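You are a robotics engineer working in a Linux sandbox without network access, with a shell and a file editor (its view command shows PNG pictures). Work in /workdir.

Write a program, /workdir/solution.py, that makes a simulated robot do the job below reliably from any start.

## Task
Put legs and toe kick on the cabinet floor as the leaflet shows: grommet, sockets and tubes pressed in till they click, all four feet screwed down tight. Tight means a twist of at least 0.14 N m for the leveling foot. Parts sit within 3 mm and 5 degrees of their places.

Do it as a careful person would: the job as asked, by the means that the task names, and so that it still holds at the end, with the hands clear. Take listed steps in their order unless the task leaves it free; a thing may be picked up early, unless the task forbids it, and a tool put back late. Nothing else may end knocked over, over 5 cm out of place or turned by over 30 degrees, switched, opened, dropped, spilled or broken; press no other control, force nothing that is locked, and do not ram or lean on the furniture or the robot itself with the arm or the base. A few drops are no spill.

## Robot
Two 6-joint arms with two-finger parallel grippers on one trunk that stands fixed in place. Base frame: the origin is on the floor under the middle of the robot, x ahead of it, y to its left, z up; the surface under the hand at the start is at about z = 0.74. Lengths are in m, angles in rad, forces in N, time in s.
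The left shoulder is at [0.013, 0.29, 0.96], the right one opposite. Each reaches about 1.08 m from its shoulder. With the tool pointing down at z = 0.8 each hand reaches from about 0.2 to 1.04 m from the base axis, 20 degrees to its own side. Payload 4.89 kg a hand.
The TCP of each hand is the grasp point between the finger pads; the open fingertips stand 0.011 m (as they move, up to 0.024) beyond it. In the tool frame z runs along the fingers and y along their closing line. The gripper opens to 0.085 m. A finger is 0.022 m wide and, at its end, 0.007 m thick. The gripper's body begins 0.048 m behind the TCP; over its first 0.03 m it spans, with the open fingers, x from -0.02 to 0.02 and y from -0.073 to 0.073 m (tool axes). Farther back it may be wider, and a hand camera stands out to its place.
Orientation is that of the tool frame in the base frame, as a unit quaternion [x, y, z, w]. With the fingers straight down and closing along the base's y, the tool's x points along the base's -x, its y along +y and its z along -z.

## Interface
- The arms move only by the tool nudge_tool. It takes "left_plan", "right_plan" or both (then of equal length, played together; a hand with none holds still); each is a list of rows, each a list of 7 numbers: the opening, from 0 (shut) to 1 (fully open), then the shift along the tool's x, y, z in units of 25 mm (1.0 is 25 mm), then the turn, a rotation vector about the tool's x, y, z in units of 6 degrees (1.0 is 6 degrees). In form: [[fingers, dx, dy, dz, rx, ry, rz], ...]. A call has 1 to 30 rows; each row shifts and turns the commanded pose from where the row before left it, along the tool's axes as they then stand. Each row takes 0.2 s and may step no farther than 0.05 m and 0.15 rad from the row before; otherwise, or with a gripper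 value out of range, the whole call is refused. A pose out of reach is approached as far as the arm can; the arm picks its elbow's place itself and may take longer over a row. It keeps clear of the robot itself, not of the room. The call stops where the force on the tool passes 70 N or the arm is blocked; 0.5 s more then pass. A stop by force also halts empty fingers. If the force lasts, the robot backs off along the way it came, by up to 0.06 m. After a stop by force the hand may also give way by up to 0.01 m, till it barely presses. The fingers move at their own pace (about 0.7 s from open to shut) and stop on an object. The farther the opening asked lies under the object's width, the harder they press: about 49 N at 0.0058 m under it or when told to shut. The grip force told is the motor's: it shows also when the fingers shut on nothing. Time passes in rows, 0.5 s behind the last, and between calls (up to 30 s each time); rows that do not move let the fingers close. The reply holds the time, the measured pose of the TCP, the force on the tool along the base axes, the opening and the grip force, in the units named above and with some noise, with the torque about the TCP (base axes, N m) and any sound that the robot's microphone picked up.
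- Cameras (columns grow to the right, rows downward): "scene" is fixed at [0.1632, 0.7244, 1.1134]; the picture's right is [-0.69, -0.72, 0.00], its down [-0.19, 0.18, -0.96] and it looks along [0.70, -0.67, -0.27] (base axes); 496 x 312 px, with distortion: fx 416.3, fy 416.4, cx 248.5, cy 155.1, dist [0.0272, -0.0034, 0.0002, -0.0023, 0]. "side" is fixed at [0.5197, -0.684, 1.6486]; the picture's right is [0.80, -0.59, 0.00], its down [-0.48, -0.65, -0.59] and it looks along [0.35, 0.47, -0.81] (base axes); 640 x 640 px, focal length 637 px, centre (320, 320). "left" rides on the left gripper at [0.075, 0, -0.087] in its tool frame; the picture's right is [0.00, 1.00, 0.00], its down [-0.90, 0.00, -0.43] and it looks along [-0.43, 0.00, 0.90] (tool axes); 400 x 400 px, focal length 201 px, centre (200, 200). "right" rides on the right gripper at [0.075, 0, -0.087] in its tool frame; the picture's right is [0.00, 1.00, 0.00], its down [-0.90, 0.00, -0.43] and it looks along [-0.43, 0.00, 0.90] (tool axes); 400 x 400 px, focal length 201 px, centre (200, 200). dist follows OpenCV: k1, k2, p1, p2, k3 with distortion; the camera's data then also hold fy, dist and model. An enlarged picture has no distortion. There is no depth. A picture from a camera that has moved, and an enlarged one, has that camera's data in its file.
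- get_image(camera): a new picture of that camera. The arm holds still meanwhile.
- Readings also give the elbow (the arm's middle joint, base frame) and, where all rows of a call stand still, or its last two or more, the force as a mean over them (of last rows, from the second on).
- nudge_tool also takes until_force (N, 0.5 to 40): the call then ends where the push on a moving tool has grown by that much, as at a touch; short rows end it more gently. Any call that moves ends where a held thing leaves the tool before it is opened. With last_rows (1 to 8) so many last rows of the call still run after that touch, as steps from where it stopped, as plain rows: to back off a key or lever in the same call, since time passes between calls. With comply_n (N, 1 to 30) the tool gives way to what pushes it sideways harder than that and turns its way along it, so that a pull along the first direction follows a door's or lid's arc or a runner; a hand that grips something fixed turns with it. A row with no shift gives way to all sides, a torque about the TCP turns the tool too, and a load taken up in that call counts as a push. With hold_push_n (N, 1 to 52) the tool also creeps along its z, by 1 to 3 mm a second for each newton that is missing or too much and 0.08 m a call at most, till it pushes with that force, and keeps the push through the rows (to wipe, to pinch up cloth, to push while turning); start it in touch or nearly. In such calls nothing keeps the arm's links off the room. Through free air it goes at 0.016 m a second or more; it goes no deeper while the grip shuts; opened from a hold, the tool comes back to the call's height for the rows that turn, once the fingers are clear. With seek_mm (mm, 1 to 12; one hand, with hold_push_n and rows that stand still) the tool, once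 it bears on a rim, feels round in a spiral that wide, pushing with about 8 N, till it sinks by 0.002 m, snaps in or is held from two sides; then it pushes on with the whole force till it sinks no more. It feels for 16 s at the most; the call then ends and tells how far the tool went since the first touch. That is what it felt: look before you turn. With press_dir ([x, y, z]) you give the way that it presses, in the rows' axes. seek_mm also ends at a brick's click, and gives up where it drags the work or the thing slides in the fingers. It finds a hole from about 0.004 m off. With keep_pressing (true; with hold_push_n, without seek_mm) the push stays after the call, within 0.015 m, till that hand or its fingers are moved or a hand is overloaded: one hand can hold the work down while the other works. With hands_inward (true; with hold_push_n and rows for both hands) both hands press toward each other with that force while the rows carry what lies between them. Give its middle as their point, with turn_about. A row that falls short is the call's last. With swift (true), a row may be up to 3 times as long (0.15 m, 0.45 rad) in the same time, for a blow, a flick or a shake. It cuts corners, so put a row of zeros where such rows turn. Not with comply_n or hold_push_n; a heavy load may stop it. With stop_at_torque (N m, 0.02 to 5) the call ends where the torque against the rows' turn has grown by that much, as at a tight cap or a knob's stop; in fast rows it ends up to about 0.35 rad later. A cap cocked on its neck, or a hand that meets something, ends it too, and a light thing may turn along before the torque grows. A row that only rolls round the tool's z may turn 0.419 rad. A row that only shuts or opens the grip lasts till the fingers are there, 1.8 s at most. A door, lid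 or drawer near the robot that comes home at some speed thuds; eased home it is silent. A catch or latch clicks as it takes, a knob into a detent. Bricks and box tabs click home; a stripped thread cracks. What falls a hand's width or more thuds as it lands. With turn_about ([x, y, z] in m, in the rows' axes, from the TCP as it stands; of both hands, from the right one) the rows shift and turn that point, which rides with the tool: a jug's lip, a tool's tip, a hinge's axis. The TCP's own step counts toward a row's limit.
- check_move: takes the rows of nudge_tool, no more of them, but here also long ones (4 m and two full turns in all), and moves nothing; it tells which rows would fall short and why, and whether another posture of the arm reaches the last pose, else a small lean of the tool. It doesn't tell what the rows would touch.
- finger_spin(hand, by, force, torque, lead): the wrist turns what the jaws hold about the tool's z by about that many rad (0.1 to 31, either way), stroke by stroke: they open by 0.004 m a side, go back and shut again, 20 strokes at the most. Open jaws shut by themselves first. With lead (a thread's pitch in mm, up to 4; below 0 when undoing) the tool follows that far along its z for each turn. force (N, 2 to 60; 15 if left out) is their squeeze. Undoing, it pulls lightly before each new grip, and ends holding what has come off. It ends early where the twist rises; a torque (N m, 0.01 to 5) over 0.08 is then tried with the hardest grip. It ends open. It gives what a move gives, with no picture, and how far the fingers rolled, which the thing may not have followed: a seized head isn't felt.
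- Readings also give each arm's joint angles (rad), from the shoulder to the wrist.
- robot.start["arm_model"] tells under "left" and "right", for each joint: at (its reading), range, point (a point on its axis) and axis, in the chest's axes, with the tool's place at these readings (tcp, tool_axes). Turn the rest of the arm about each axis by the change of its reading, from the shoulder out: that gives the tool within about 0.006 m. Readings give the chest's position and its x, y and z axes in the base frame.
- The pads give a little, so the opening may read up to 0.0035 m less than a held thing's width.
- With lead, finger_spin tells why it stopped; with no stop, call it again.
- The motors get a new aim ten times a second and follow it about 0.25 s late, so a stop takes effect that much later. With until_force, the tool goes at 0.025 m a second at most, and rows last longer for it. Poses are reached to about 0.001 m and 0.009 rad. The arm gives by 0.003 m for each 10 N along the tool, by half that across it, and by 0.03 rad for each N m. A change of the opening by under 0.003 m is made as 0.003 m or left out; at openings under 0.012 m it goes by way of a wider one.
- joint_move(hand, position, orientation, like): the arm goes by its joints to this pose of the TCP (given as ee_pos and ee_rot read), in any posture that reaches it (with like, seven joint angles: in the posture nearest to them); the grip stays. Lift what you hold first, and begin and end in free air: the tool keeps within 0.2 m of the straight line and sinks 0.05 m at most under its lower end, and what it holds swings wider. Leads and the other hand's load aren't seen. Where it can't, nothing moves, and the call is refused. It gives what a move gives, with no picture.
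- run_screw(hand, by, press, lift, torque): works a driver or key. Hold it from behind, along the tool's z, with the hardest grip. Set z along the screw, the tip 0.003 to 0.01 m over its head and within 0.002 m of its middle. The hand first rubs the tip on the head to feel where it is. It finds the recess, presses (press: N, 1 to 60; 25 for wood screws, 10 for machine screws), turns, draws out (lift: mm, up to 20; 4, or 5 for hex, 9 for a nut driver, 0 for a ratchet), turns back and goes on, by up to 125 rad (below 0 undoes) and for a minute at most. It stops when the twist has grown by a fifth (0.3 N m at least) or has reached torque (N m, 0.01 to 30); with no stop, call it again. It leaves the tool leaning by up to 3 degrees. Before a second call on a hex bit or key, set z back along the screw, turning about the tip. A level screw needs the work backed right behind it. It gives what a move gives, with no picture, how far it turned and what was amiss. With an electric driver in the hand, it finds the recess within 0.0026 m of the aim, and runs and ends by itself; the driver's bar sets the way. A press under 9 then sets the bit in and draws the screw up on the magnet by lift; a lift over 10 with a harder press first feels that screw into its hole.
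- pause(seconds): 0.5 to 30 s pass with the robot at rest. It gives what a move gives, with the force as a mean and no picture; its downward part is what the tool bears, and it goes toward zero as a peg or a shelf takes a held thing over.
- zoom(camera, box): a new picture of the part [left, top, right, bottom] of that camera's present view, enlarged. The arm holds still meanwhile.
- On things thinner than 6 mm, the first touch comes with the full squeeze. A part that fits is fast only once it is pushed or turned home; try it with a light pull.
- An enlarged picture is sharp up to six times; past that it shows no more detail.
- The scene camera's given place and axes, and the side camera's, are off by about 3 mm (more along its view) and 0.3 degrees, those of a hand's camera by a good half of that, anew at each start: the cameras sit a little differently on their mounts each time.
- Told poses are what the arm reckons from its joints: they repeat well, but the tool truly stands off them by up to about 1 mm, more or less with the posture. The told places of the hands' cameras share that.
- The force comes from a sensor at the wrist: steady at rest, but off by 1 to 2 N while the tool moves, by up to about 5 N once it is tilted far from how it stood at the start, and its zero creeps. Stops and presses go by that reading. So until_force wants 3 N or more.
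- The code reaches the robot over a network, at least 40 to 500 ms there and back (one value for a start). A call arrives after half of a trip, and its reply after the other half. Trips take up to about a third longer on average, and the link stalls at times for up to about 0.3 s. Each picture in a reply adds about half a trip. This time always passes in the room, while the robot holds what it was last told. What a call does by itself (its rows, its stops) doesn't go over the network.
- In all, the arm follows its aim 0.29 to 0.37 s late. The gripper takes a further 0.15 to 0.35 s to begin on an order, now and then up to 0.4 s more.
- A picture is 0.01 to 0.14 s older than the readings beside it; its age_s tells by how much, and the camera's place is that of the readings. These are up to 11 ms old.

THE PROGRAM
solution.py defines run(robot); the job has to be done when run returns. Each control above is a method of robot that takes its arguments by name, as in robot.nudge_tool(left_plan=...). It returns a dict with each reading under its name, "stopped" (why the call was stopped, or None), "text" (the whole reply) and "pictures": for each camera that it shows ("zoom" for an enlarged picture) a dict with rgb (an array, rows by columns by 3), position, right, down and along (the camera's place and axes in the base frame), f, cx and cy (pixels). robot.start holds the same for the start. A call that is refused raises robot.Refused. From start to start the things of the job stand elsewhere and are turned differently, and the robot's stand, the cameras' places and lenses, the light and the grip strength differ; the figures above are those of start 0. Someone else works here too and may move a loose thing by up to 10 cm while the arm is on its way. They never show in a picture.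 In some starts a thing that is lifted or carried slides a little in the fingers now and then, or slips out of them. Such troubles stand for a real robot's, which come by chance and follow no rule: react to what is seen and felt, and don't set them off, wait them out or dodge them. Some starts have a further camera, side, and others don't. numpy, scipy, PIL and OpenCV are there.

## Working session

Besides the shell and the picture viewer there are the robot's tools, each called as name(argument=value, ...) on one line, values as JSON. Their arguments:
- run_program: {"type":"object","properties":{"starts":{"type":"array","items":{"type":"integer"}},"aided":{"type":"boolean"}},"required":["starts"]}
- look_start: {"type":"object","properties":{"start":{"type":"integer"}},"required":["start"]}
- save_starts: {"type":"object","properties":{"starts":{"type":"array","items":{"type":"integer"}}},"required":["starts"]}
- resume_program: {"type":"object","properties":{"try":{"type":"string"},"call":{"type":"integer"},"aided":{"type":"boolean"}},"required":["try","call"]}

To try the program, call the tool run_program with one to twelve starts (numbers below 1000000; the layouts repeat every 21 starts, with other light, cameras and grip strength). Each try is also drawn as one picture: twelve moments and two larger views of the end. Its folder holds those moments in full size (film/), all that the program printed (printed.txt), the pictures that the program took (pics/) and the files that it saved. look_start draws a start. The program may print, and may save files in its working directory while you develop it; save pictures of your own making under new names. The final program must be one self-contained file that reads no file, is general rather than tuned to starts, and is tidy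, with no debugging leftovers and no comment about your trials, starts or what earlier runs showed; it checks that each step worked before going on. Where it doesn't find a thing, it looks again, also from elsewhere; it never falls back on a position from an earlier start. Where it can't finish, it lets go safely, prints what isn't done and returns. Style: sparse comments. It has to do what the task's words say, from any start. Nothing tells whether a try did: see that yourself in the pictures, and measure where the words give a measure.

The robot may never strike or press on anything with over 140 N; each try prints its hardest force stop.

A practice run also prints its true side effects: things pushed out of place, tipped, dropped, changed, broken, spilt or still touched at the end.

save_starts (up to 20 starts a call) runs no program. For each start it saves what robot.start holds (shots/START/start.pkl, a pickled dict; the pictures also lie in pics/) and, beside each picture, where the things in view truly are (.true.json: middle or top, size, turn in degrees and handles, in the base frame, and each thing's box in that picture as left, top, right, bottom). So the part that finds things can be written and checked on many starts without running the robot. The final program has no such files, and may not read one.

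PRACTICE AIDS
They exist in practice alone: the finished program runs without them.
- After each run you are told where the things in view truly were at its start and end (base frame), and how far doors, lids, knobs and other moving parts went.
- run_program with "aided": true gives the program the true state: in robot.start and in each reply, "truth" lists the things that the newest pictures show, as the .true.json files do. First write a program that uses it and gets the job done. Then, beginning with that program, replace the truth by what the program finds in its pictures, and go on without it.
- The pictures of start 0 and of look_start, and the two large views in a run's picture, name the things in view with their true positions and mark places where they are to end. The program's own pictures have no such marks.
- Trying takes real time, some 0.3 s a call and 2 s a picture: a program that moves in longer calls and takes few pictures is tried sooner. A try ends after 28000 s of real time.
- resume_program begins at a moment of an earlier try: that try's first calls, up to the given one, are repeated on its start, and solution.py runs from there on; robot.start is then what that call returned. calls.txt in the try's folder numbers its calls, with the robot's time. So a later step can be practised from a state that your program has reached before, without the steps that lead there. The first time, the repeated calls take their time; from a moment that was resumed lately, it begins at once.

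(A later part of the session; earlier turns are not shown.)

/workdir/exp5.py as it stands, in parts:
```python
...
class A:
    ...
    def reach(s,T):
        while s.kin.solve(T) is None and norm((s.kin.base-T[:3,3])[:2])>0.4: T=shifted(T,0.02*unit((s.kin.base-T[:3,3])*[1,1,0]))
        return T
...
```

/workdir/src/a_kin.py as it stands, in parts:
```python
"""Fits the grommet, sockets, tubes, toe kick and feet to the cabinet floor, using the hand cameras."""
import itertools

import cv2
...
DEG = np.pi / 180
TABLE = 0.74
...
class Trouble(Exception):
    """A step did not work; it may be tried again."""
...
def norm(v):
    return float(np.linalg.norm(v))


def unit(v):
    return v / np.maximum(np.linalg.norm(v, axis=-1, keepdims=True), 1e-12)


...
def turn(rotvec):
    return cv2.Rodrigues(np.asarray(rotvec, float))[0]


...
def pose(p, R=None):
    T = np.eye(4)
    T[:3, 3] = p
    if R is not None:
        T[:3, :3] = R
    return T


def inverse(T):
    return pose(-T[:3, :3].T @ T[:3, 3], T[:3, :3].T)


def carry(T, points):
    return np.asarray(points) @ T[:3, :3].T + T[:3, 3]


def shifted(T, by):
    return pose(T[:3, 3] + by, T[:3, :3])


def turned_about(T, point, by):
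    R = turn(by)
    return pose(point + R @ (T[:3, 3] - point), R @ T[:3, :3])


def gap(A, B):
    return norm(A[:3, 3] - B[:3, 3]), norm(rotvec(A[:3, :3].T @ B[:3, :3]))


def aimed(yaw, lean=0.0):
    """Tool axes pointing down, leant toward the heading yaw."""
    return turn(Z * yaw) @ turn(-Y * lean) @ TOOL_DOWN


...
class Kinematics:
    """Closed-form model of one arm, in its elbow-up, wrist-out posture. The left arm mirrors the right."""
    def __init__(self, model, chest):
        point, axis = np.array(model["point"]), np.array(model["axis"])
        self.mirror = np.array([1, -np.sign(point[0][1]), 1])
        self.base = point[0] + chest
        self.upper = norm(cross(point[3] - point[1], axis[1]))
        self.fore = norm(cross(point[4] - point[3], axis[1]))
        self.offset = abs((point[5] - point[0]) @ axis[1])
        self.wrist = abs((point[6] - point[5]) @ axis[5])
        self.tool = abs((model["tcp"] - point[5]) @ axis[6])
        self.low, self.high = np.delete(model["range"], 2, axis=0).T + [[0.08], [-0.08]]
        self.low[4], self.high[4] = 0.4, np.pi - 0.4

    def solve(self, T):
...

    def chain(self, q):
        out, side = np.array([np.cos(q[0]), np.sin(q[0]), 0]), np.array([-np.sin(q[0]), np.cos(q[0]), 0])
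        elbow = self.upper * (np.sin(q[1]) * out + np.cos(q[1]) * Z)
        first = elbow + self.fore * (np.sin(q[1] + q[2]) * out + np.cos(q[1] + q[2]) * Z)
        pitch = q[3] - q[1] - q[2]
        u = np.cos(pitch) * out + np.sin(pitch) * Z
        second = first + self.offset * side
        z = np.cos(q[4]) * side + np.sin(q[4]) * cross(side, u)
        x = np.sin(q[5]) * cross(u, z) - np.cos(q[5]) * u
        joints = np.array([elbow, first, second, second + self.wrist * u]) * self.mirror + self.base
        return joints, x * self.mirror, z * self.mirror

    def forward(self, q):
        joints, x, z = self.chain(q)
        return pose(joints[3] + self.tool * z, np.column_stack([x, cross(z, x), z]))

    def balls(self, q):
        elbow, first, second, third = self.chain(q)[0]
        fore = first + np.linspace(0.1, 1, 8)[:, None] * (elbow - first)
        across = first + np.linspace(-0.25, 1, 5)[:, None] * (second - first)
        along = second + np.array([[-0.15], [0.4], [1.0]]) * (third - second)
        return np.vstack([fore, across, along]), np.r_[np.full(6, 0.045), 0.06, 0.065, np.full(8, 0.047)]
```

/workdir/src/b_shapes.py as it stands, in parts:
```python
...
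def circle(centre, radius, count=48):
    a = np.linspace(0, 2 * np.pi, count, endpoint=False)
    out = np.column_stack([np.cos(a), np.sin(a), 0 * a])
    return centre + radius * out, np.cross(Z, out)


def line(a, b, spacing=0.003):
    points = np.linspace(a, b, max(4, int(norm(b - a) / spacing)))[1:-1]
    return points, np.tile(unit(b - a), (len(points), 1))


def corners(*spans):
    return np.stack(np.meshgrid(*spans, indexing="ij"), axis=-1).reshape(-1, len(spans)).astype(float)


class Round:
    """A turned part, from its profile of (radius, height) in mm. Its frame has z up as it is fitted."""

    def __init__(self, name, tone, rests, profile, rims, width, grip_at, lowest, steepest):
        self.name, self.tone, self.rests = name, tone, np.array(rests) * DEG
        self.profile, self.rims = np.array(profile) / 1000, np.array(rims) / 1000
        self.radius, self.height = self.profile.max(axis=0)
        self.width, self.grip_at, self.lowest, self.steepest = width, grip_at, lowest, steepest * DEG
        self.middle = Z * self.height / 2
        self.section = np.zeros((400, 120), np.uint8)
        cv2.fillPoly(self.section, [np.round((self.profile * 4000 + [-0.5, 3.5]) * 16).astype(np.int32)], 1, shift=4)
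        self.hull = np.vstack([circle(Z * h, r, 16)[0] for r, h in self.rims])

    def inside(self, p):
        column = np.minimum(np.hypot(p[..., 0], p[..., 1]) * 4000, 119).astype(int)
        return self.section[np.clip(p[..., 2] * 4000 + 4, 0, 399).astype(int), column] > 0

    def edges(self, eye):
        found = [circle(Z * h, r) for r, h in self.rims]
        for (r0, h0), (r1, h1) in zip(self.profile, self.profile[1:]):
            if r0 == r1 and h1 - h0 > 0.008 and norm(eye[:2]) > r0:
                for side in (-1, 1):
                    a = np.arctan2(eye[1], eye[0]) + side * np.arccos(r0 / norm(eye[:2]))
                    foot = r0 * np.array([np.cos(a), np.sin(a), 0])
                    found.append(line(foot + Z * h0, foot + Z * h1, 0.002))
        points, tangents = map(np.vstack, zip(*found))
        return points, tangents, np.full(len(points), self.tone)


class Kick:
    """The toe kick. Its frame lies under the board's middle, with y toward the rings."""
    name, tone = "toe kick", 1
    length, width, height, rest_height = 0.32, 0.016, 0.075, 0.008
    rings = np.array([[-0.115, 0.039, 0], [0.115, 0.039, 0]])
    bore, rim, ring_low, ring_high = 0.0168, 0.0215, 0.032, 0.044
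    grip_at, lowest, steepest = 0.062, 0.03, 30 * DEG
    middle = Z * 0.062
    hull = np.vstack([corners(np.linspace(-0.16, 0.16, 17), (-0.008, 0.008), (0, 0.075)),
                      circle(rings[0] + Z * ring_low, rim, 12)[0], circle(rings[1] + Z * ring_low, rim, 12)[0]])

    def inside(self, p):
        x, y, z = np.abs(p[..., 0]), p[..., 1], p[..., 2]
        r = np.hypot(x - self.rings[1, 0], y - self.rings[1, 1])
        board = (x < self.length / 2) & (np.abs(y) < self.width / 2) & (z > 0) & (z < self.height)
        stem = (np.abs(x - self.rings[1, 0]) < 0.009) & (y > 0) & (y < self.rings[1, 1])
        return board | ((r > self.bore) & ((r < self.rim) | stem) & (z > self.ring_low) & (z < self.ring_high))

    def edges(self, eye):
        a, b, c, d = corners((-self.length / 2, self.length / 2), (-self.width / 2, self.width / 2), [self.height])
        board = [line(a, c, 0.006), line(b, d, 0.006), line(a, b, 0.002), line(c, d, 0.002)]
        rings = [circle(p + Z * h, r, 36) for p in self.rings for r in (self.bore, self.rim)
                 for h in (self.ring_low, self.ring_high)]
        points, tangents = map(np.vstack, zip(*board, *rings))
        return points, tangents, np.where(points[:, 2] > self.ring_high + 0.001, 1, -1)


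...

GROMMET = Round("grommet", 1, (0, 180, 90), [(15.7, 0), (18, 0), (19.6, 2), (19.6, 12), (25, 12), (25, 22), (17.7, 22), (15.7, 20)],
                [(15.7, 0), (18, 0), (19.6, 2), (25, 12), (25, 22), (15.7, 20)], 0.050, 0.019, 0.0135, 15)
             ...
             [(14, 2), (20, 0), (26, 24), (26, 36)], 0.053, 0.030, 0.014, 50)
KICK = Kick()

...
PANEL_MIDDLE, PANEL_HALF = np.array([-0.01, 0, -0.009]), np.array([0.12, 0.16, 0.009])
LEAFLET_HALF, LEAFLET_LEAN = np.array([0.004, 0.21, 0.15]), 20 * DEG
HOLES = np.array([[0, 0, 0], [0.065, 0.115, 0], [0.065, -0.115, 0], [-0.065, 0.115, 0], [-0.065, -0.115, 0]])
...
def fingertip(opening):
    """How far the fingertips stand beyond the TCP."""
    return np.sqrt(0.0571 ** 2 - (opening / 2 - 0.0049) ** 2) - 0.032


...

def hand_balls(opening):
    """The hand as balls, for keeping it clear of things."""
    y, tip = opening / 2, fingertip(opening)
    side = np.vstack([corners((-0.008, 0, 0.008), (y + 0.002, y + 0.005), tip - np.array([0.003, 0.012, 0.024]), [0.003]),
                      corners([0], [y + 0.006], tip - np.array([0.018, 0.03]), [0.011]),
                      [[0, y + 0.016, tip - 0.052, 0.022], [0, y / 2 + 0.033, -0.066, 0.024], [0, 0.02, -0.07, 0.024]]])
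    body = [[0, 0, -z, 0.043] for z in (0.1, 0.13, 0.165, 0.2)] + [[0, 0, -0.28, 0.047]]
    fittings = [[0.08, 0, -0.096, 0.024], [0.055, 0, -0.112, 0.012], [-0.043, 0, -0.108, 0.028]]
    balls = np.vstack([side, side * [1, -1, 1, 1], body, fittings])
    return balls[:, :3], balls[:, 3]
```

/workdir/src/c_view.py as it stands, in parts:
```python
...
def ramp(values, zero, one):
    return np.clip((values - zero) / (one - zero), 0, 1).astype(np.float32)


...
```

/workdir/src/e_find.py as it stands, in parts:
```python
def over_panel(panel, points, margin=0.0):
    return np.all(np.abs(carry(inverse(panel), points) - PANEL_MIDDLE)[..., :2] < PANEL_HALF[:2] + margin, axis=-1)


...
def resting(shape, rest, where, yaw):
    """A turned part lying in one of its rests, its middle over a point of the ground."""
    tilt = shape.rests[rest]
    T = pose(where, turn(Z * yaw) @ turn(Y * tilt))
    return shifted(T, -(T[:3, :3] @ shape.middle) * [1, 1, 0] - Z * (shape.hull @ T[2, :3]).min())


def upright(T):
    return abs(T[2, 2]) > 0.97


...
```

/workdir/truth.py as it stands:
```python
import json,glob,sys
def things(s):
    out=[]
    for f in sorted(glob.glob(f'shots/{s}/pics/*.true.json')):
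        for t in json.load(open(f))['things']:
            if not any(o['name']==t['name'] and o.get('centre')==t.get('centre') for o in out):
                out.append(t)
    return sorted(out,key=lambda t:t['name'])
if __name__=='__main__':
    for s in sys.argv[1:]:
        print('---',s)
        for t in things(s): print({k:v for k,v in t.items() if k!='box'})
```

View /workdir/view/b.png

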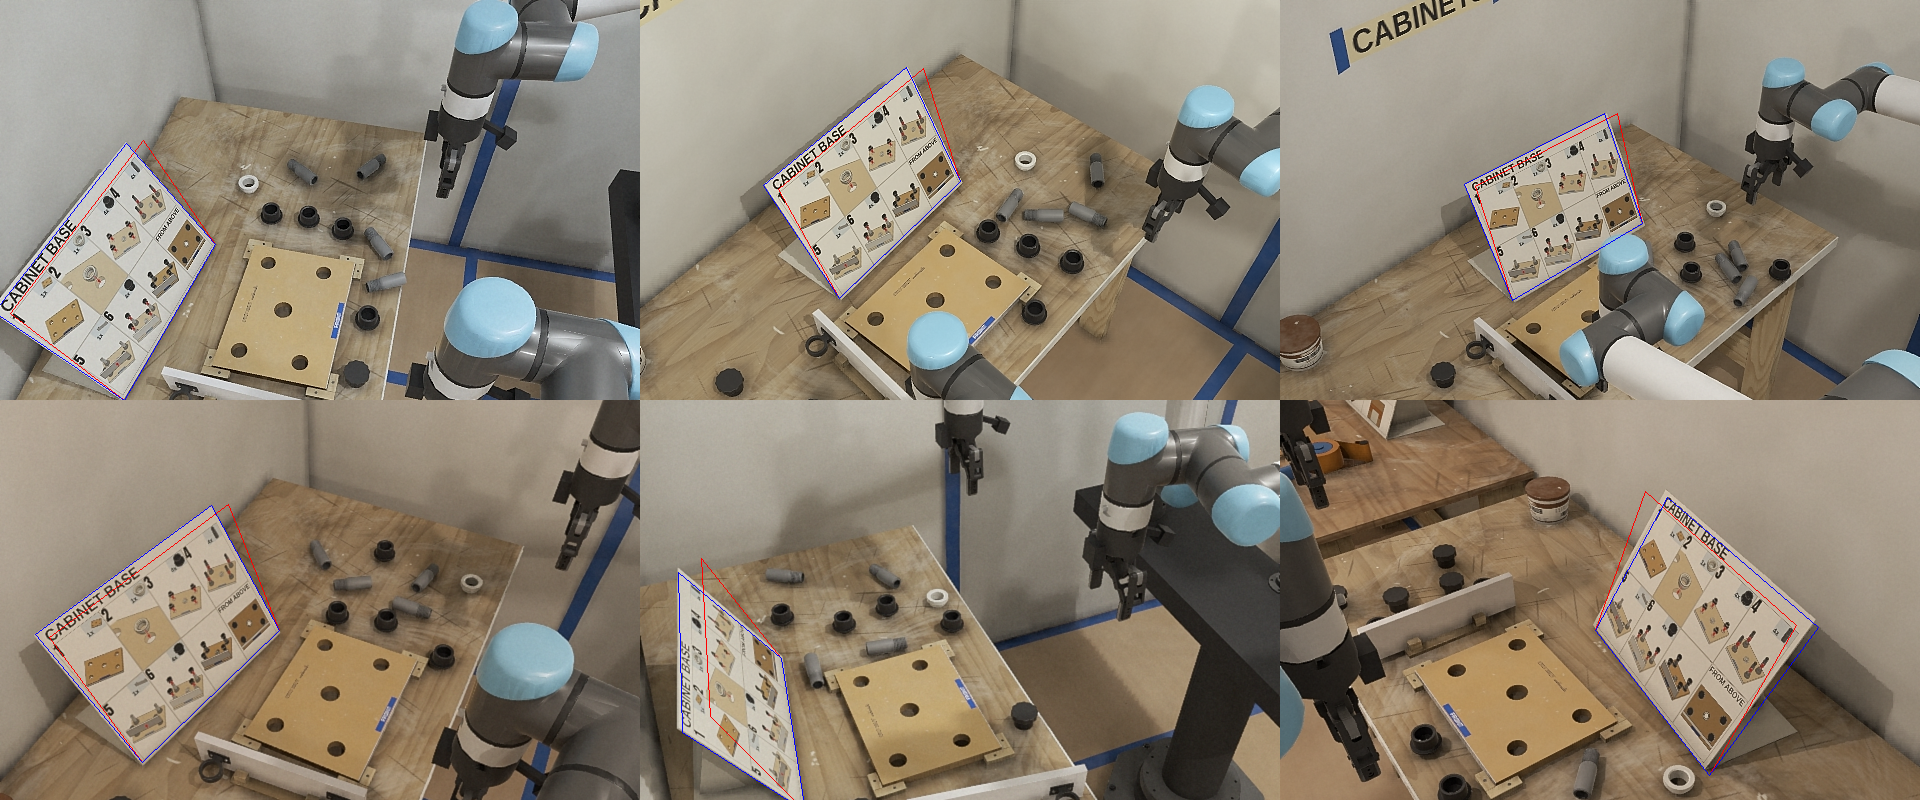

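```bash
cd /workdir; python3 - <<'E'
s=open('src/b_shapes.py').read()
a=s.index("class Round:"); b=s.index("    def inside(self, p):\n        column")
s=s[:a]+'''def block(centre, half, radius=0.0):
    """A box whose upright edges are grown outward by radius."""
    return pose(centre), np.array(half, float), radius


class Round:
    """A turned part. Its frame has z up as it is fitted; its measures are given in mm and degrees."""

    def __init__(self, name, tone, rests, profile, rims, drums, width, grip_at, lowest, steepest, seat, entry):
        self.name, self.tone, self.rests, self.steepest = name, tone, np.array(rests) * DEG, steepest * DEG
        self.profile, self.rims, drums = (np.array(sizes) / 1000 for sizes in (profile, rims, drums))
        self.width, self.grip_at, self.lowest, self.seat, self.entry = np.array([width, grip_at, lowest, seat, entry]) / 1000
        self.radius, self.height = self.profile.max(axis=0)
        self.middle = Z * self.height / 2
        self.section = np.zeros((400, 120), np.uint8)
        cv2.fillPoly(self.section, [np.round((self.profile * 4000 + [-0.5, 3.5]) * 16).astype(np.int32)], 1, shift=4)
        self.blocks = [block(Z * (low + high) / 2, Z * (high - low) / 2, r) for r, low, high in drums]
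        self.hull = np.vstack([circle(Z * h, r, 12)[0] for r, low, high in drums
                               for h in np.linspace(low, high, 2 + int((high - low) / 0.02))])

'''+s[b:]
a=s.index("    grip_at, lowest, steepest = 0.062"); b=s.index("    def inside(self, p):\n        x, y, z")
s=s[:a]+'''    grip_at, lowest, steepest, entry = 0.064, 0.03, 30 * DEG, 0.061
    middle = Z * grip_at
    hull = np.vstack([corners(np.linspace(-0.16, 0.16, 17), (-0.008, 0.008), (0, 0.035, 0.075)),
                      circle(rings[0] + Z * ring_low, rim, 12)[0], circle(rings[1] + Z * ring_low, rim, 12)[0]])
    blocks = [block((0, 0, 0.0375), (0.16, 0.008, 0.0375)),
              block(rings[0] + Z * 0.038, Z * 0.006, rim), block(rings[1] + Z * 0.038, Z * 0.006, rim)]

'''+s[b:]
a=s.index("GROMMET = Round"); b=s.index("KICK = Kick()")
s=s[:a]+'''GROMMET = Round("grommet", tone=1, rests=(0, 180, 90),
                profile=[(15.7, 0), (18, 0), (19.6, 2), (19.6, 12), (25, 12), (25, 22), (17.7, 22), (15.7, 20)],
                rims=[(15.7, 0), (18, 0), (19.6, 2), (25, 12), (25, 22), (15.7, 20)],
                drums=[(19.6, 0, 12), (25, 12, 22)],
                width=50, grip_at=19, lowest=13.5, steepest=15, seat=-12, entry=12)
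SOCKET = Round("socket", tone=-1, rests=(0, 180, 105),
               profile=[(0, 0), (15, 0), (17.1, 2.2), (17.1, 12), (27, 12), (27, 17), (21, 17), (21, 39), (17.3, 39),
                        (15.3, 37), (15.3, 17), (0, 17)],
               rims=[(15, 0), (17.1, 2.2), (27, 12), (27, 17), (21, 39), (15.3, 37)],
               drums=[(17.1, 0, 12), (27, 12, 17), (21, 17, 39)],
               width=42, grip_at=32, lowest=19, steepest=45, seat=-12, entry=12)
TUBE = Round("tube", tone=0, rests=(90, 0, 180),
             profile=[(11, 0), (14, 0), (15, 1.5), (15, 57), (13, 61), (13, 86), (12, 88), (10, 88)],
             rims=[(11, 0), (14.5, 0.5), (15, 57), (12.5, 87.5), (10, 88)],
             drums=[(15, 0, 58), (13, 58, 88)],
             width=30, grip_at=44, lowest=28, steepest=55, seat=5, entry=22)
FOOT = Round("foot", tone=-1, rests=(0, 180, 76),
             profile=[(14, 2), (16, 0), (20, 0), (20, 24), (26, 24), (26, 36), (0, 36), (0, 24), (14, 24)],
             rims=[(14, 2), (20, 0), (26, 24), (26, 36)],
             drums=[(20, 0, 24), (27, 24, 36)],
             width=54, grip_at=30, lowest=12, steepest=50, seat=81, entry=12)
'''+s[b:]
s=s.replace("np.array([0.004, 0.21, 0.15]), 20 * DEG","np.array([0.004, 0.21, 0.15]), 29 * DEG\nTHREAD_PITCH, THREAD_TURNS = 0.003, 3")
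s=s.replace("def hand_balls(opening):","@functools.cache\ndef hand_balls(opening):")
open('src/b_shapes.py','w').write(s)
s=open('src/a_kin.py').read()
s=s.replace("import itertools\n","import functools\nimport itertools\nfrom collections import namedtuple\n")
s=s.replace("self.low[4], self.high[4] = 0.4, np.pi - 0.4","self.low[2], self.low[4], self.high[4] = 0.2, 0.4, np.pi - 0.4")
s=s.replace('''    def chain(self, q):''','''    def within_reach(self, T):
        """The pose, drawn toward the shoulder as far as need be; None if that is no help."""
        inward = unit((self.base - T[:3, 3]) * [1, 1, 0])
        nearer = (shifted(T, by * inward) for by in np.arange(0, 0.3, 0.01))
        return next((U for U in nearer if self.solve(U) is not None), None)

    def chain(self, q):''')
open('src/a_kin.py','w').write(s)
E
cat > src/f_plan.py <<'E'


# ---------------------------------------------------------------- planning

HOVER = 0.05
Grasp = namedtuple("Grasp", "tool opening")
Stance = namedtuple("Stance", "cost tool")
Move = namedtuple("Move", "cost arm thing grasp pick put goal final")


class Thing:
    def __init__(self, shape, T, seen_from=0.0):
        self.shape, self.T, self.seen_from = shape, T, seen_from
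        self.fitted, self.sightings = False, 1

    @property
    def middle(self):
        return carry(self.T, self.shape.middle)

    @property
    def blocks(self):
        return [(self.T @ T, half, radius) for T, half, radius in self.shape.blocks]


class Solids:
    """Blocks over a level floor, for asking how much room is left."""

    def __init__(self, blocks, floor):
        self.frames = np.array([inverse(T) for T, _, _ in blocks])
        self.halves, self.radii = np.array([b[1] for b in blocks])[:, None], np.array([b[2] for b in blocks])[:, None]
        self.floor = floor

    def distances(self, points):
        local = points @ self.frames[:, :3, :3].transpose(0, 2, 1) + self.frames[:, None, :3, 3]
        x, y, z = np.moveaxis(np.abs(local) - self.halves, -1, 0)
        across = np.where((x > 0) & (y > 0), np.hypot(x, y), np.maximum(x, y)) - self.radii
        return np.where((across > 0) & (z > 0), np.hypot(across, z), np.maximum(across, z)).min(axis=0)

    def room(self, arm, T, opening, load=None):
        """The least gap that the arm leaves at a pose; below 0 if it collides or can't reach."""
        q = arm.kin.solve(T)
        if q is None:
            return -1.0
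        (hand, hand_radii), (links, link_radii) = hand_balls(opening), arm.kin.balls(q)
        points, radii = np.vstack([carry(T, hand), links]), np.r_[hand_radii, link_radii]
        if load is not None:
            points, radii = np.vstack([points, carry(T, load)]), np.r_[radii, np.zeros(len(load))]
        if (points[:, 2] - radii * np.where(radii > 0.02, 1.2, 1)).min() < self.floor:
            return -1.0
        return (self.distances(points) - radii).min()


def lean_of(T):
    return np.arccos(np.clip(-T[2, 2], -1, 1))


def backed(T, rise=HOVER):
    """The tool drawn back along its own axis."""
    return shifted(T, T[:3, 2] * rise / T[2, 2])


def grasps(shape, final):
    """Ways to hold a part, as the tool's pose in the part's frame, leant about the closing line."""
    steepest = shape.steepest if final else 91 * DEG
    lowest = 0.004 if shape is GROMMET and not final else shape.lowest
    for lean in np.array([0, 10, -10, 20, -20, 28, -28, 36, -36, 45, -45, 54, -54, 70, -70, 90, -90]) * DEG:
        depth = min(0.018, (shape.grip_at - lowest - 0.011 * abs(np.sin(lean))) / max(np.cos(lean), 0.01))
        if shape is TUBE and abs(lean) > 30 * DEG:
            depth = min(depth, (shape.radius - 0.002 - 0.011 * np.cos(lean)) / abs(np.sin(lean)))
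        if abs(lean) <= steepest and depth > 0.0025:
            R = aimed(0, lean)
            for spare in (0.02, 0.01):
                tcp = Z * shape.grip_at + (depth - fingertip(shape.width)) * R[:, 2]
                yield Grasp(pose(tcp, R), round(shape.width + spare, 4))


def stances(arm, shape, T, grasp, solids, rise, any_heading=False):
    """The tool poses from which the arm can take or leave a part at T, best first."""
    spins = np.arange(0, 360, 10 if shape is not KICK and upright(T) else 180) * DEG
    tools = [T @ pose(Z * 0, turn(Z * spin)) @ grasp.tool for spin in spins]
    found = []
    for tool in tools:
        q = arm.kin.solve(tool) if lean_of(tool) < 56 * DEG else None
        if q is None or arm.kin.solve(shifted(tool, Z * rise)) is None:
            continue
        room = solids.room(arm, tool, grasp.opening)
        for other in (backed(tool, 0.02), backed(tool), shifted(tool, Z * 0.02), shifted(tool, Z * rise)):
            room = min(room, solids.room(arm, other, grasp.opening)) if room > 0.003 else room
        if room > 0.003:
            strain = ramp(q[2], 0.6, 0.2) + ramp(abs(q[5]), 2.2, 3) / 2 + abs(q[5]) / 20 + abs(q[4] - np.pi / 2) / 4
            found.append(Stance(3 * ramp(room, 0.015, 0.003) ** 2 + strain + lean_of(tool), tool))
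    return sorted(found, key=lambda stance: stance.cost)


class Bench:
    """What stands on the bench, and the moves that can be made among it."""

    def __init__(self, panel, arms):
        self.panel, self.arms = panel, arms
        self.things, self.fixtures, self.screens = [], [], []
        self.known_ground = list(carry(panel, corners((-0.15, 0.13), (-0.18, 0.18), [0])))

    def seat(self, shape, hole):
        if shape is KICK:
            return self.panel @ pose((HOLES[3, 0] - KICK.rings[0, 1]) * X, turn(-Z * np.pi / 2))
        return pose(carry(self.panel, HOLES[hole] + Z * shape.seat))

    def loose(self, shape):
        return [thing for thing in self.things if thing.shape is shape and not thing.fitted]

    def ground(self, point):
        return self.panel[2, 3] if over_panel(self.panel, point) else TABLE

    def solids(self, floor, without=None):
        blocks = self.fixtures + [b for thing in self.things if thing is not without for b in thing.blocks]
        if floor != self.panel[2, 3]:
            jig = [self.panel @ pose(PANEL_MIDDLE + corner - 0.001 * Z) for corner in corners((-0.107, 0.107), (-0.147, 0.147), [0])]
            blocks += [(self.panel @ pose(PANEL_MIDDLE), PANEL_HALF, 0)] + [(T, (0.036, 0.036, 0.008), 0) for T in jig]
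        return Solids(blocks, floor)

    def route(self, arm, goal, thing=None):
        """A path of tool poses to the goal, raised only as far as the things in the way need."""
        load = None if thing is None else carry(arm.hold, thing.shape.hull)
        opening = arm.opening if thing is None else thing.shape.width
        solids = self.solids(TABLE + 0.01, thing)
        margin = min(0.016, *[solids.room(arm, T, opening, load) - 0.002 for T in (arm.aim, goal)])
        low = min(arm.aim[2, 3], goal[2, 3])
        for inward, rise in itertools.product((0, 0.1), (0, 0.015, 0.03, 0.05, 0.075, 0.1, 0.13, 0.17, 0.22)):
            stops = [arm.kin.within_reach(shifted(T, Z * max(0, low + rise - T[2, 3]) - X * inward)) for T in (arm.aim, goal)]
            if any(T is None for T in stops):
                continue
            joints = [arm.kin.solve(T) for T in (arm.aim, *stops, goal)]
            if any(q is None for q in joints):
                break
            legs = [[arm.kin.forward(q) for q in np.linspace(a, b, 2 + int(norm(b - a) / 0.025))]
                    for a, b in zip(joints, joints[1:]) if norm(b - a) > 1e-3]
            if all(solids.room(arm, T, opening, load) >= margin for leg in legs for T in leg):
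                return [T for leg in legs for T in thinned(leg)] + [goal]
        raise Trouble(f"no clear way for the {arm.side} arm")

    def staging(self, thing, goal):
        """Poses in which a part could be put down for a new grasp, nearest to its way first."""
        shape, solids = thing.shape, self.solids(TABLE, thing)
        outline = cv2.convexHull(np.float32(self.known_ground)[:, :2].copy())
        spots = [p for p in corners(np.arange(0.55, 1.1, 0.03), np.arange(-0.6, 0.6, 0.03), [TABLE])
                 if cv2.pointPolygonTest(outline, tuple(p[:2]), False) > 0 and not over_panel(self.panel, p, 0.03)]
        spots = [p for p in spots if solids.distances(p[None] + 0.015 * Z)[0] > shape.radius + 0.03]
        solids = self.solids(self.panel[2, 3], thing)
        on_panel = carry(self.panel, [(0, 0.07, 0), (0, -0.07, 0), (0.07, 0, 0), (-0.07, 0, 0)])
        spots += [p for p in on_panel if solids.distances(p[None] + 0.015 * Z)[0] > shape.radius + 0.012]

        def detour(p):
            stretch = min(norm((p - arm.kin.base)[:2]) for arm in self.arms)
            return norm(p - thing.middle) + norm(p - goal[:3, 3]) + 3 * max(0, stretch - 0.72)

        kept = []
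        for p in sorted(spots, key=detour):
            if all(norm(p - other) > 0.055 for other in kept):
                kept.append(p)
        for p in kept[:14]:
            if shape is not TUBE:
                yield resting(shape, 0, p, 0)
            elif p[2] == TABLE:
                yield from (resting(shape, 0, p, yaw) for yaw in np.arange(0, 360, 30) * DEG)

    def options(self, thing, T, final, picking):
        """For each arm and grasp, a function that gives the best stance at T, or None."""
        solids = self.solids(self.ground(carry(T, thing.shape.middle)), thing)
        rise = HOVER if picking or not final else thing.shape.entry + 0.025

        @functools.cache
        def best(arm, index):
            grasp = list(grasps(thing.shape, final))[index]
            return next(iter(stances(arm, thing.shape, T, grasp, solids, rise)), None)

        return best

    def moves(self, thing, picks, puts, goal, final):
        for arm in self.arms:
            for index, grasp in enumerate(grasps(thing.shape, final)):
                pick = picks(arm, index)
                put = pick and puts(arm, index)
                if put:
                    tight = grasp.opening - thing.shape.width < 0.015
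                    yield Move(pick.cost + put.cost + 1.2 * tight, arm, thing, grasp, pick.tool, put.tool, goal, final)

    def plan(self, things, goal):
        """The next move that brings one of the things to the goal, straight or by way of a new grasp."""
        def cheapest(moves):
            return min(moves, key=lambda move: move.cost, default=None)

        puts = {thing: self.options(thing, goal, True, False) for thing in things}
        direct = cheapest(move for thing in things
                          for move in self.moves(thing, self.options(thing, thing.T, True, True), puts[thing], goal, True))
        found = [direct] if direct else []
        for thing in things if direct is None or direct.cost > 6 else []:
            picks, count = self.options(thing, thing.T, False, True), 0
            if thing.shape is KICK or not any(self.moves(thing, picks, picks, goal, False)):
                continue
            for stage in self.staging(thing, goal):
                second = cheapest(self.moves(thing, self.options(thing, stage, True, True), puts[thing], goal, True))
                first = second and cheapest(self.moves(thing, picks, self.options(thing, stage, False, False), stage, False))
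                if first:
                    found.append(first._replace(cost=first.cost + second.cost + 1.5))
                    count += 1
                if count >= 6:
                    break
        return cheapest(found)

    def stroke(self, foot):
        """The best way to turn a foot: the arm, the tool's pose where a stroke begins, and the stroke's angle."""
        solids, best = self.solids(self.panel[2, 3], foot), (0, None)
        centre, sink = foot.T[:3, 3], THREAD_PITCH * (THREAD_TURNS + 0.5)
        for arm, grasp in itertools.product(self.arms, grasps(FOOT, True)):
            if grasp.opening < FOOT.width + 0.015:
                continue
            run, roll = [], None
            for spin in np.arange(0, -720, -10) * DEG:
                tool = turned_about(foot.T @ grasp.tool, centre, Z * spin)
                room = min(solids.room(arm, T, grasp.opening) for T in (tool, shifted(tool, -Z * sink), backed(tool, 0.03)))
                before, roll = roll, arm.kin.solve(tool)[5] if room > 0.004 else None
                if roll is None or before is None or abs(roll - before) > 1:
                    run = []
                run.append(tool)
                angle = min((len(run) - 1) // 3 * 30, 270) * DEG
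                worth = np.sqrt(angle) * (1 - lean_of(tool) / 2)
                if worth > best[0] + 1e-6:
                    best = worth, (arm, grasp, run[0], angle)
        return best[1]


def thinned(path):
    """Picks from a dense path as few poses as keep each row short enough."""
    kept = [path[0]]
    for T, following in zip(path[1:], path[2:]):
        shift, angle = gap(kept[-1], following)
        if shift > 0.042 or angle > 0.14:
            kept.append(T)
    return kept + [path[-1]]
E
cat > t5.py <<'E'
from dv import *
from truth import things
import time,sys
NAME={'pipe grommet':GROMMET,'leg socket':SOCKET,'leg tube':TUBE,'leveling foot':FOOT,'toe kick board':KICK}
LF=pickle.load(open('lf.pkl','rb'))
class FA:
    def __init__(s,st,side):
        s.side=side; s.kin=Kinematics(st['arm_model'][side],np.array(st['chest position'])); s.opening=0.085
        s.aim=pose([0.6,0.45*(1 if side=='left' else -1),1.05],aimed(0))
for s in eval(sys.argv[1]):
    t0=time.time()
    st=pickle.load(open(f'shots/{s}/start.pkl','rb')); TR=things(s)
    if s in LF:
        L=pickle.load(open(f'runs/009_start{s}/log.pkl','rb')); TR=list({tuple(t['centre']):t for e in L['log'] for t in e['truth']}.values())
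    pc=[t for t in TR if 'panel' in t['name']]
    if not pc: print(s,'no panel'); continue
    arms=[FA(st,'left'),FA(st,'right')]
    B=Bench(pose(np.array(pc[0]['centre'])+[0.01,0,0.009]),arms)
    F=LF[s][0] if s in LF else pose(B.panel[:3,3]+[0.22,0,-0.018])
    B.fixtures.append((F@pose(Z*0,turn(Y*LEAFLET_LEAN))@pose(Z*0.15),LEAFLET_HALF+[0,0.015,0],0))
    for t in TR:
        sh=NAME.get(t['name'])
        if sh is KICK:
            K=pose(t['centre'],turn(Z*t['yaw']*DEG))@pose([0,-0.026,-0.037]); B.things.append(Thing(KICK,K)); B.fixtures.append((K@pose(Z*0.006),(0.09,0.03,0.014),0))
        elif sh: B.things.append(Thing(sh,resting(sh,0,np.array([*t['centre'][:2],TABLE]),t['yaw']*DEG if sh is TUBE else 0)))
    B.known_ground+=[t.middle for t in B.things]
    out=[]
    for sh,holes in ((GROMMET,[0]),(SOCKET,[1,2,3,4]),(TUBE,[1,2,3,4]),(KICK,[0]),(FOOT,[1,2,3,4])):
        out.append('|')
        for h in holes:
            if not B.loose(sh): out.append('none'); continue
            for k in range(4):
                m=B.plan(B.loose(sh),B.seat(sh,h))
                if m is None: out.append('FAIL'); break
                a=m.arm; a.opening=m.grasp.opening; r=''
                try: B.route(a,backed(m.pick))
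                except Trouble: r+='R1'
                a.aim=shifted(m.pick,Z*HOVER); a.hold=inverse(m.pick)@m.thing.T
                try: B.route(a,shifted(m.put,Z*(sh.entry+0.025 if m.final else HOVER)),m.thing)
                except Trouble: r+='R2'
                a.aim=backed(m.put); m.thing.T=m.goal; m.thing.fitted=m.final
                out.append(f"{'' if m.final else '*'}{a.side[0]}{m.cost:.0f}:{lean_of(m.pick)/DEG:.0f}>{lean_of(m.put)/DEG:.0f}{'t' if m.grasp.opening-sh.width<0.015 else ''}{r}")
                if m.final:
                    if sh is FOOT:
                        k=B.stroke(m.thing); out.append('NOSTROKE' if k is None else f"({k[0].side[0]}{lean_of(k[2])/DEG:.0f},{k[3]/DEG:.0f})")
                    break
    print(s,*out,round(time.time()-t0),flush=True)
E
timeout 560 python3 t5.py "range(0,21,2)" > o1.txt 2>&1 & timeout 560 python3 t5.py "range(1,21,2)" > o2.txt 2>&1; wait; cat o1.txt o2.txt
```

```text
0 | r0:0>0 | l0:10>10 r0:0>0 r0:0>0 r1:28>28 | r2:54>36 r2:45>45 r3:45>45 *r3:0>0 r2:45>45 | l0:0>0 | l0:10>10 (l10,150) r0:0>0 (r0,270) l0:0>0 (l0,270) l0:10>10 (r0,270) 33
2 | *r3:28>28 l0:10>10 | l1:10>10 r1:10>10 r0:10>10 r0:10>10 | r2:36>54 r2:54>36 r2:54>36 *r3:0>0 r2:36>54 | l0:0>0 | l1:20>20 (l20,120) r1:20>20 (r20,120) l0:0>0 (l0,270) l1:10>10 (r0,270) 41
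4 | r0:10>10 | l1:10>10 r1:10>10 r0:10>10 r0:0>0 | r2:45>45 r2:54>36 FAIL FAIL | l0:0>0 | l1:20>20 (l20,120) r1:28>28 (r20,120) l0:0>0 (l0,270) l1:10>10 (r0,270) 33
6 | r0:10>10 | l0:10>10 r0:0>0 r0:0>0 r1:20>20 | r2:54>36 *r3:0>0 r2:36>54 *r7:0>0t r2:36>54 FAIL | l0:0>0 | l0:10>10 (l10,150) l1:36>36 (r0,270) l0:0>0 (l0,270) l2:45>45 (r0,270) 37
8 no panel
10 | r0:10>10 | l0:10>10 r0:0>0 r0:0>0 r0:0>0 | r2:54>36 r2:45>45 r2:36>54 r2:54>36 | l0:0>0 | l1:10>10 (l28,150) r1:20>20 (r0,270) l0:0>0 (l0,270) l1:20>20 (r0,270) 38
12 | r0:0>0 | l0:10>10 r0:0>0 r0:0>0 r1:36>36 | r2:45>45 r2:45>45 r2:45>45 FAIL | l0:0>0 | l0:10>10 (l20,150) r1:20>20 (r0,270) l0:0>0 (l0,270) l1:28>28 (r0,270) 31
14 | r0:0>0 | l0:10>10 r0:0>0 r0:0>0 r1:20>20 | r2:54>36 r2:45>45 *r3:0>0 r2:36>54 *r3:0>0 r2:36>54 | l0:0>0 | l0:10>10 (l10,150) r0:10>10 (r0,270) l0:0>0 (l0,270) l0:10>10 (r0,270) 37
16 | r0:0>0 | l0:0>0 r0:0>0 l0:0>0 r1:20>20 | r2:54>36 *r3:0>0 r2:36>54 *r3:0>0 r2:36>54 FAIL | l0:0>0 | l0:10>10 (l0,270) l1:28>28 (r0,270) l0:0>0 (l0,270) l0:0>0 (l0,270) 36
18 | r0:10>10 | l0:0>0 r0:10>10 r0:10>10 r1:20>20 | r2:45>45 r2:45>45 r2:45>45 r5:36>54 | l0:0>0 | l0:0>0 (l0,270) r0:10>10 (r20,150) l0:0>0 (l0,270) l0:0>0 (l0,270) 32
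20 | *r2:20>20 l0:0>0 | l0:0>0 r0:10>10 l0:0>0 r1:36>36 | r2:36>54 r2:54>36 r2:45>45 l2:36>54 | l0:0>0 | l0:0>0 (l0,270) l1:20>20 (r20,150) l0:0>0 (l0,270) l0:10>10 (l0,270) 41
1 | r0:0>0 | l0:10>10 r0:0>0 r0:0>0 r1:20>20 | r2:45>45 r2:45>45 r2:36>54 *r3:0>0 r2:36>54 | l0:0>0 | l0:10>10 (l10,150) r0:0>0 (r0,270) l0:0>0 (l0,270) l0:10>10 (r0,270) 36
3 | r0:10>10 | l1:20>20 r0:10>10 r0:0>0 r0:0>0 | r2:45>45 *r3:0>0 r2:36>54 *r3:0>0 r2:36>54 r2:36>54 | l0:0>0 | l1:20>20 (l28,120) r1:36>36 (r28,150) l0:0>0 (l0,270) l1:28>28 (r0,270) 35
5 | r0:10>10 | l1:20>20 r0:10>10 r0:10>10 r1:10>10 | r2:54>36 r2:45>45 *r4:0>0 r2:36>54 FAIL | l0:0>0 | l1:20>20 (l28,120) l2:45>45 (r28,150) l0:0>0 (l0,270) l2:45>45 (r0,270) 28
7 | r0:0>0 | l0:0>0 r0:0>0 r0:0>0 r1:10>10 | r2:54>36 r2:45>45 l5:36>54t FAIL | l0:0>0 | l0:10>10 (l0,270) r0:10>10 (r0,270) l0:0>0 (l0,270) l1:20>20 (l0,270) 35
9 | r0:10>10 | l0:0>0 r0:10>10 l0:0>0 r0:0>0 | l2:45>45 r2:45>45 r2:45>45 *r3:0>0 r2:36>54 | l0:0>0 | l0:0>0 (l0,270) l1:20>20 (r20,150) l0:0>0 (l0,270) l0:0>0 (l0,270) 44
11 | r0:10>10 | l0:0>0 r0:10>10 r0:10>10 r0:10>10 | r2:54>36 r2:45>45 r2:45>45 r2:45>45 | l0:0>0 | l0:0>0 (l0,270) r0:10>10 (r10,150) l0:0>0 (l0,270) l1:36>36 (l0,270) 38
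13 | r0:0>0 | l0:10>10 r0:0>0 r0:0>0 r1:20>20 | l2:45>45 r2:45>45 *r3:0>0 r2:36>54 *r3:0>0 r2:36>54 | l0:0>0 | l0:10>10 (l20,150) l1:36>36 (r0,270) l0:0>0 (l0,270) l0:10>10 (r0,270) 32
15 | r0:0>0 | r1:28>28 r0:0>0 r0:0>0 r1:28>28 | r2:54>36 r2:45>45 r2:54>36 FAIL | l0:0>0 | l0:10>10 (l0,270) l1:28>28 (r0,270) l0:0>0 (l0,270) l1:28>28 (l0,270) 27
17 no panel
19 no panel
```

```bash
cd /workdir; python3 - <<'E'
from dv import *
from truth import things
for s in range(21):
    o=[]
    for t in things(s):
        if t['name']=='leg tube':
            d=np.array(t['centre'][:2])-[0.06,-0.42]; r=norm(d); a=(t['yaw']-np.degrees(np.arctan2(d[1],d[0]))+180)%360-180
            if r>0.91: o.append(f"r={r:.3f} a={a:.0f} {t['centre'][:2]}")
    print(s,len([t for t in things(s) if t['name']=='leg tube']),*o)
E
```

```text
0 4 r=0.963 a=110 [1.019, -0.507]
1 4
2 4
3 4
4 4
5 4 r=1.028 a=-44 [1.088, -0.435] r=0.915 a=29 [0.974, -0.372]
6 4 r=1.068 a=-41 [1.128, -0.391]
7 4 r=0.950 a=71 [0.981, -0.187]
8 4
9 4 r=0.988 a=157 [1.048, -0.43]
10 4 r=0.927 a=-133 [0.973, -0.581]
11 4
12 4 r=1.001 a=-16 [1.054, -0.299]
13 4
14 4
15 4 r=0.984 a=59 [1.0, -0.128]
16 4 r=0.981 a=-127 [0.989, -0.104]
17 4
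18 4 r=0.952 a=147 [0.978, -0.167]
19 4
20 4 r=0.914 a=-175 [0.972, -0.366]
```

```bash
cd /workdir; python3 - <<'E'
s=open('src/f_plan.py').read()
a=s.index("def grasps("); b=s.index("    tools = [T @ pose")
s=s[:a]+'''@functools.cache
def grasps(shape, final):
    """Ways to hold a part, as the tool's pose in the part's frame, leant about the closing line."""
    found = []

    def add(lean, at, depth, cost=0.0):
        for R, (spare, tight) in itertools.product([aimed(0, a) for a in {lean, -lean}], ((0.02, 0), (0.01, 1.2))):
            tcp = Z * at + (depth - fingertip(shape.width)) * R[:, 2]
            found.append(Grasp(pose(tcp, R), round(shape.width + spare, 4), cost + tight))

    lowest = 0.004 if shape is GROMMET and not final else shape.lowest
    for lean in np.array([0, 10, 20, 28, 36, 45, 54, 70, 90, 110, 125, 135, 144]) * DEG:
        sin, cos = np.sin(lean), np.cos(lean)
        if final and lean > shape.steepest:
            break
        if shape is TUBE and lean > 30 * DEG:
            add(lean, shape.grip_at, (0.0128 - 0.011 * abs(cos)) / sin)
            if not final:
                add(lean, shape.grip_at + 0.02 * cos, (0.006 - 0.011 * abs(cos)) / sin, cost=1.5)
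        elif cos > 0.5 and (depth := (shape.grip_at - lowest - 0.011 * sin) / cos) > 0.0025:
            add(lean, shape.grip_at, min(depth, 0.018))
    return found


def stances(arm, shape, T, grasp, solids, rise):
    """The tool poses from which the arm can take or leave a part at T, best first."""
    spins = [0, 180] if shape is KICK else range(0, 360, 10) if upright(T) else [0, 7, 14, -7, -14, 180, 187, 194, 173, 166]
'''+s[b:]
s=s.replace("turn(Z * spin)) @ grasp.tool for spin in spins]","turn(Z * spin * DEG)) @ grasp.tool for spin in spins]")
s=s.replace('"tool opening")','"tool opening cost")')
s=s.replace("** 2 + strain + lean_of(tool), tool)","** 2 + strain + lean_of(tool) + abs(tool[2, 1]), tool)")
s=s.replace("            grasp = list(grasps(thing.shape, final))[index]\n            return next(iter(stances(arm, thing.shape, T, grasp, solids, rise)), None)","            return next(iter(stances(arm, thing.shape, T, grasps(thing.shape, final)[index], solids, rise)), None)")
s=s.replace('''                    tight = grasp.opening - thing.shape.width < 0.015
                    yield Move(pick.cost + put.cost + 1.2 * tight,''','''                    yield Move(pick.cost + put.cost + grasp.cost,''')
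s=s.replace("            if grasp.opening < FOOT.width + 0.015:\n","            if grasp.cost:\n")
open('src/f_plan.py','w').write(s)
s=open('t5.py').read()
s=s.replace("    if not pc: print(s,'no panel'); continue\n","    if not pc: pc=[dict(centre=[0.825,{8:0.0,17:0.0,19:0.05}[s],0.749])]\n").replace("a.hold=inverse(m.pick)@m.thing.T","a.hold=inverse(m.grasp.tool)")
s=s.replace("(TUBE,[1,2,3,4]),(KICK,[0]),(FOOT,[1,2,3,4]))","(TUBE,[1,2,3,4]),(KICK,[0]),(FOOT,[1,2,3,4]))[:int(sys.argv[2])]").replace("{'t' if m.grasp.opening-sh.width<0.015 else ''}","{'t' if m.grasp.opening-sh.width<0.015 else ''}{'s' if m.grasp.cost>1.4 else ''}")
open('t5.py','w').write(s)
E
timeout 560 python3 t5.py "4,6,12,16" 3 > o1.txt 2>&1 & timeout 560 python3 t5.py "5,7,15,18" 3 > o2.txt 2>&1; wait; cat o1.txt o2.txt
```

```text
4 | r0:10>10 | l1:10>10 r1:10>10 r0:10>10 r0:0>0 | r2:45>45 r2:54>36 *r7:38>36s r2:45>45 r2:36>54 21
6 | r0:10>10 | l0:10>10 r0:0>0 r0:0>0 r1:20>20 | r2:54>36 *r3:0>0 r2:36>54 *r6:14>0s r2:36>54 *r8:47>45s r2:37>54 31
12 | r0:0>0 | l0:10>10 r0:0>0 r0:0>0 r1:36>36 | r2:45>45 r2:45>45 r2:45>45 *r6:45>45s r2:37>54 17
16 | r0:0>0 | l0:0>0 r0:0>0 l0:0>0 r1:20>20 | r2:54>36 r2:37>54 r6:37>54 *r3:0>0 r2:36>54 23
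5 | r0:10>10 | l1:20>20 r0:10>10 r0:10>10 r1:10>10 | r2:54>36 r2:45>45 *r4:7>0 r2:36>54 *r6:45>45 r2:37>54 19
7 | r0:0>0 | l0:0>0 r0:0>0 r0:0>0 r1:10>10 | r2:54>36 r2:45>45 r4:37>54 *r7:45>45s r2:45>45 20
15 | r0:0>0 | r1:28>28 r0:0>0 r0:0>0 r1:28>28 | r2:54>36 r2:54>36 r2:45>45 FAIL 16
18 | r0:10>10 | l0:0>0 r0:10>10 r0:10>10 r1:20>20 | r2:45>45 r2:45>45 r2:45>45 r4:37>54 19
```

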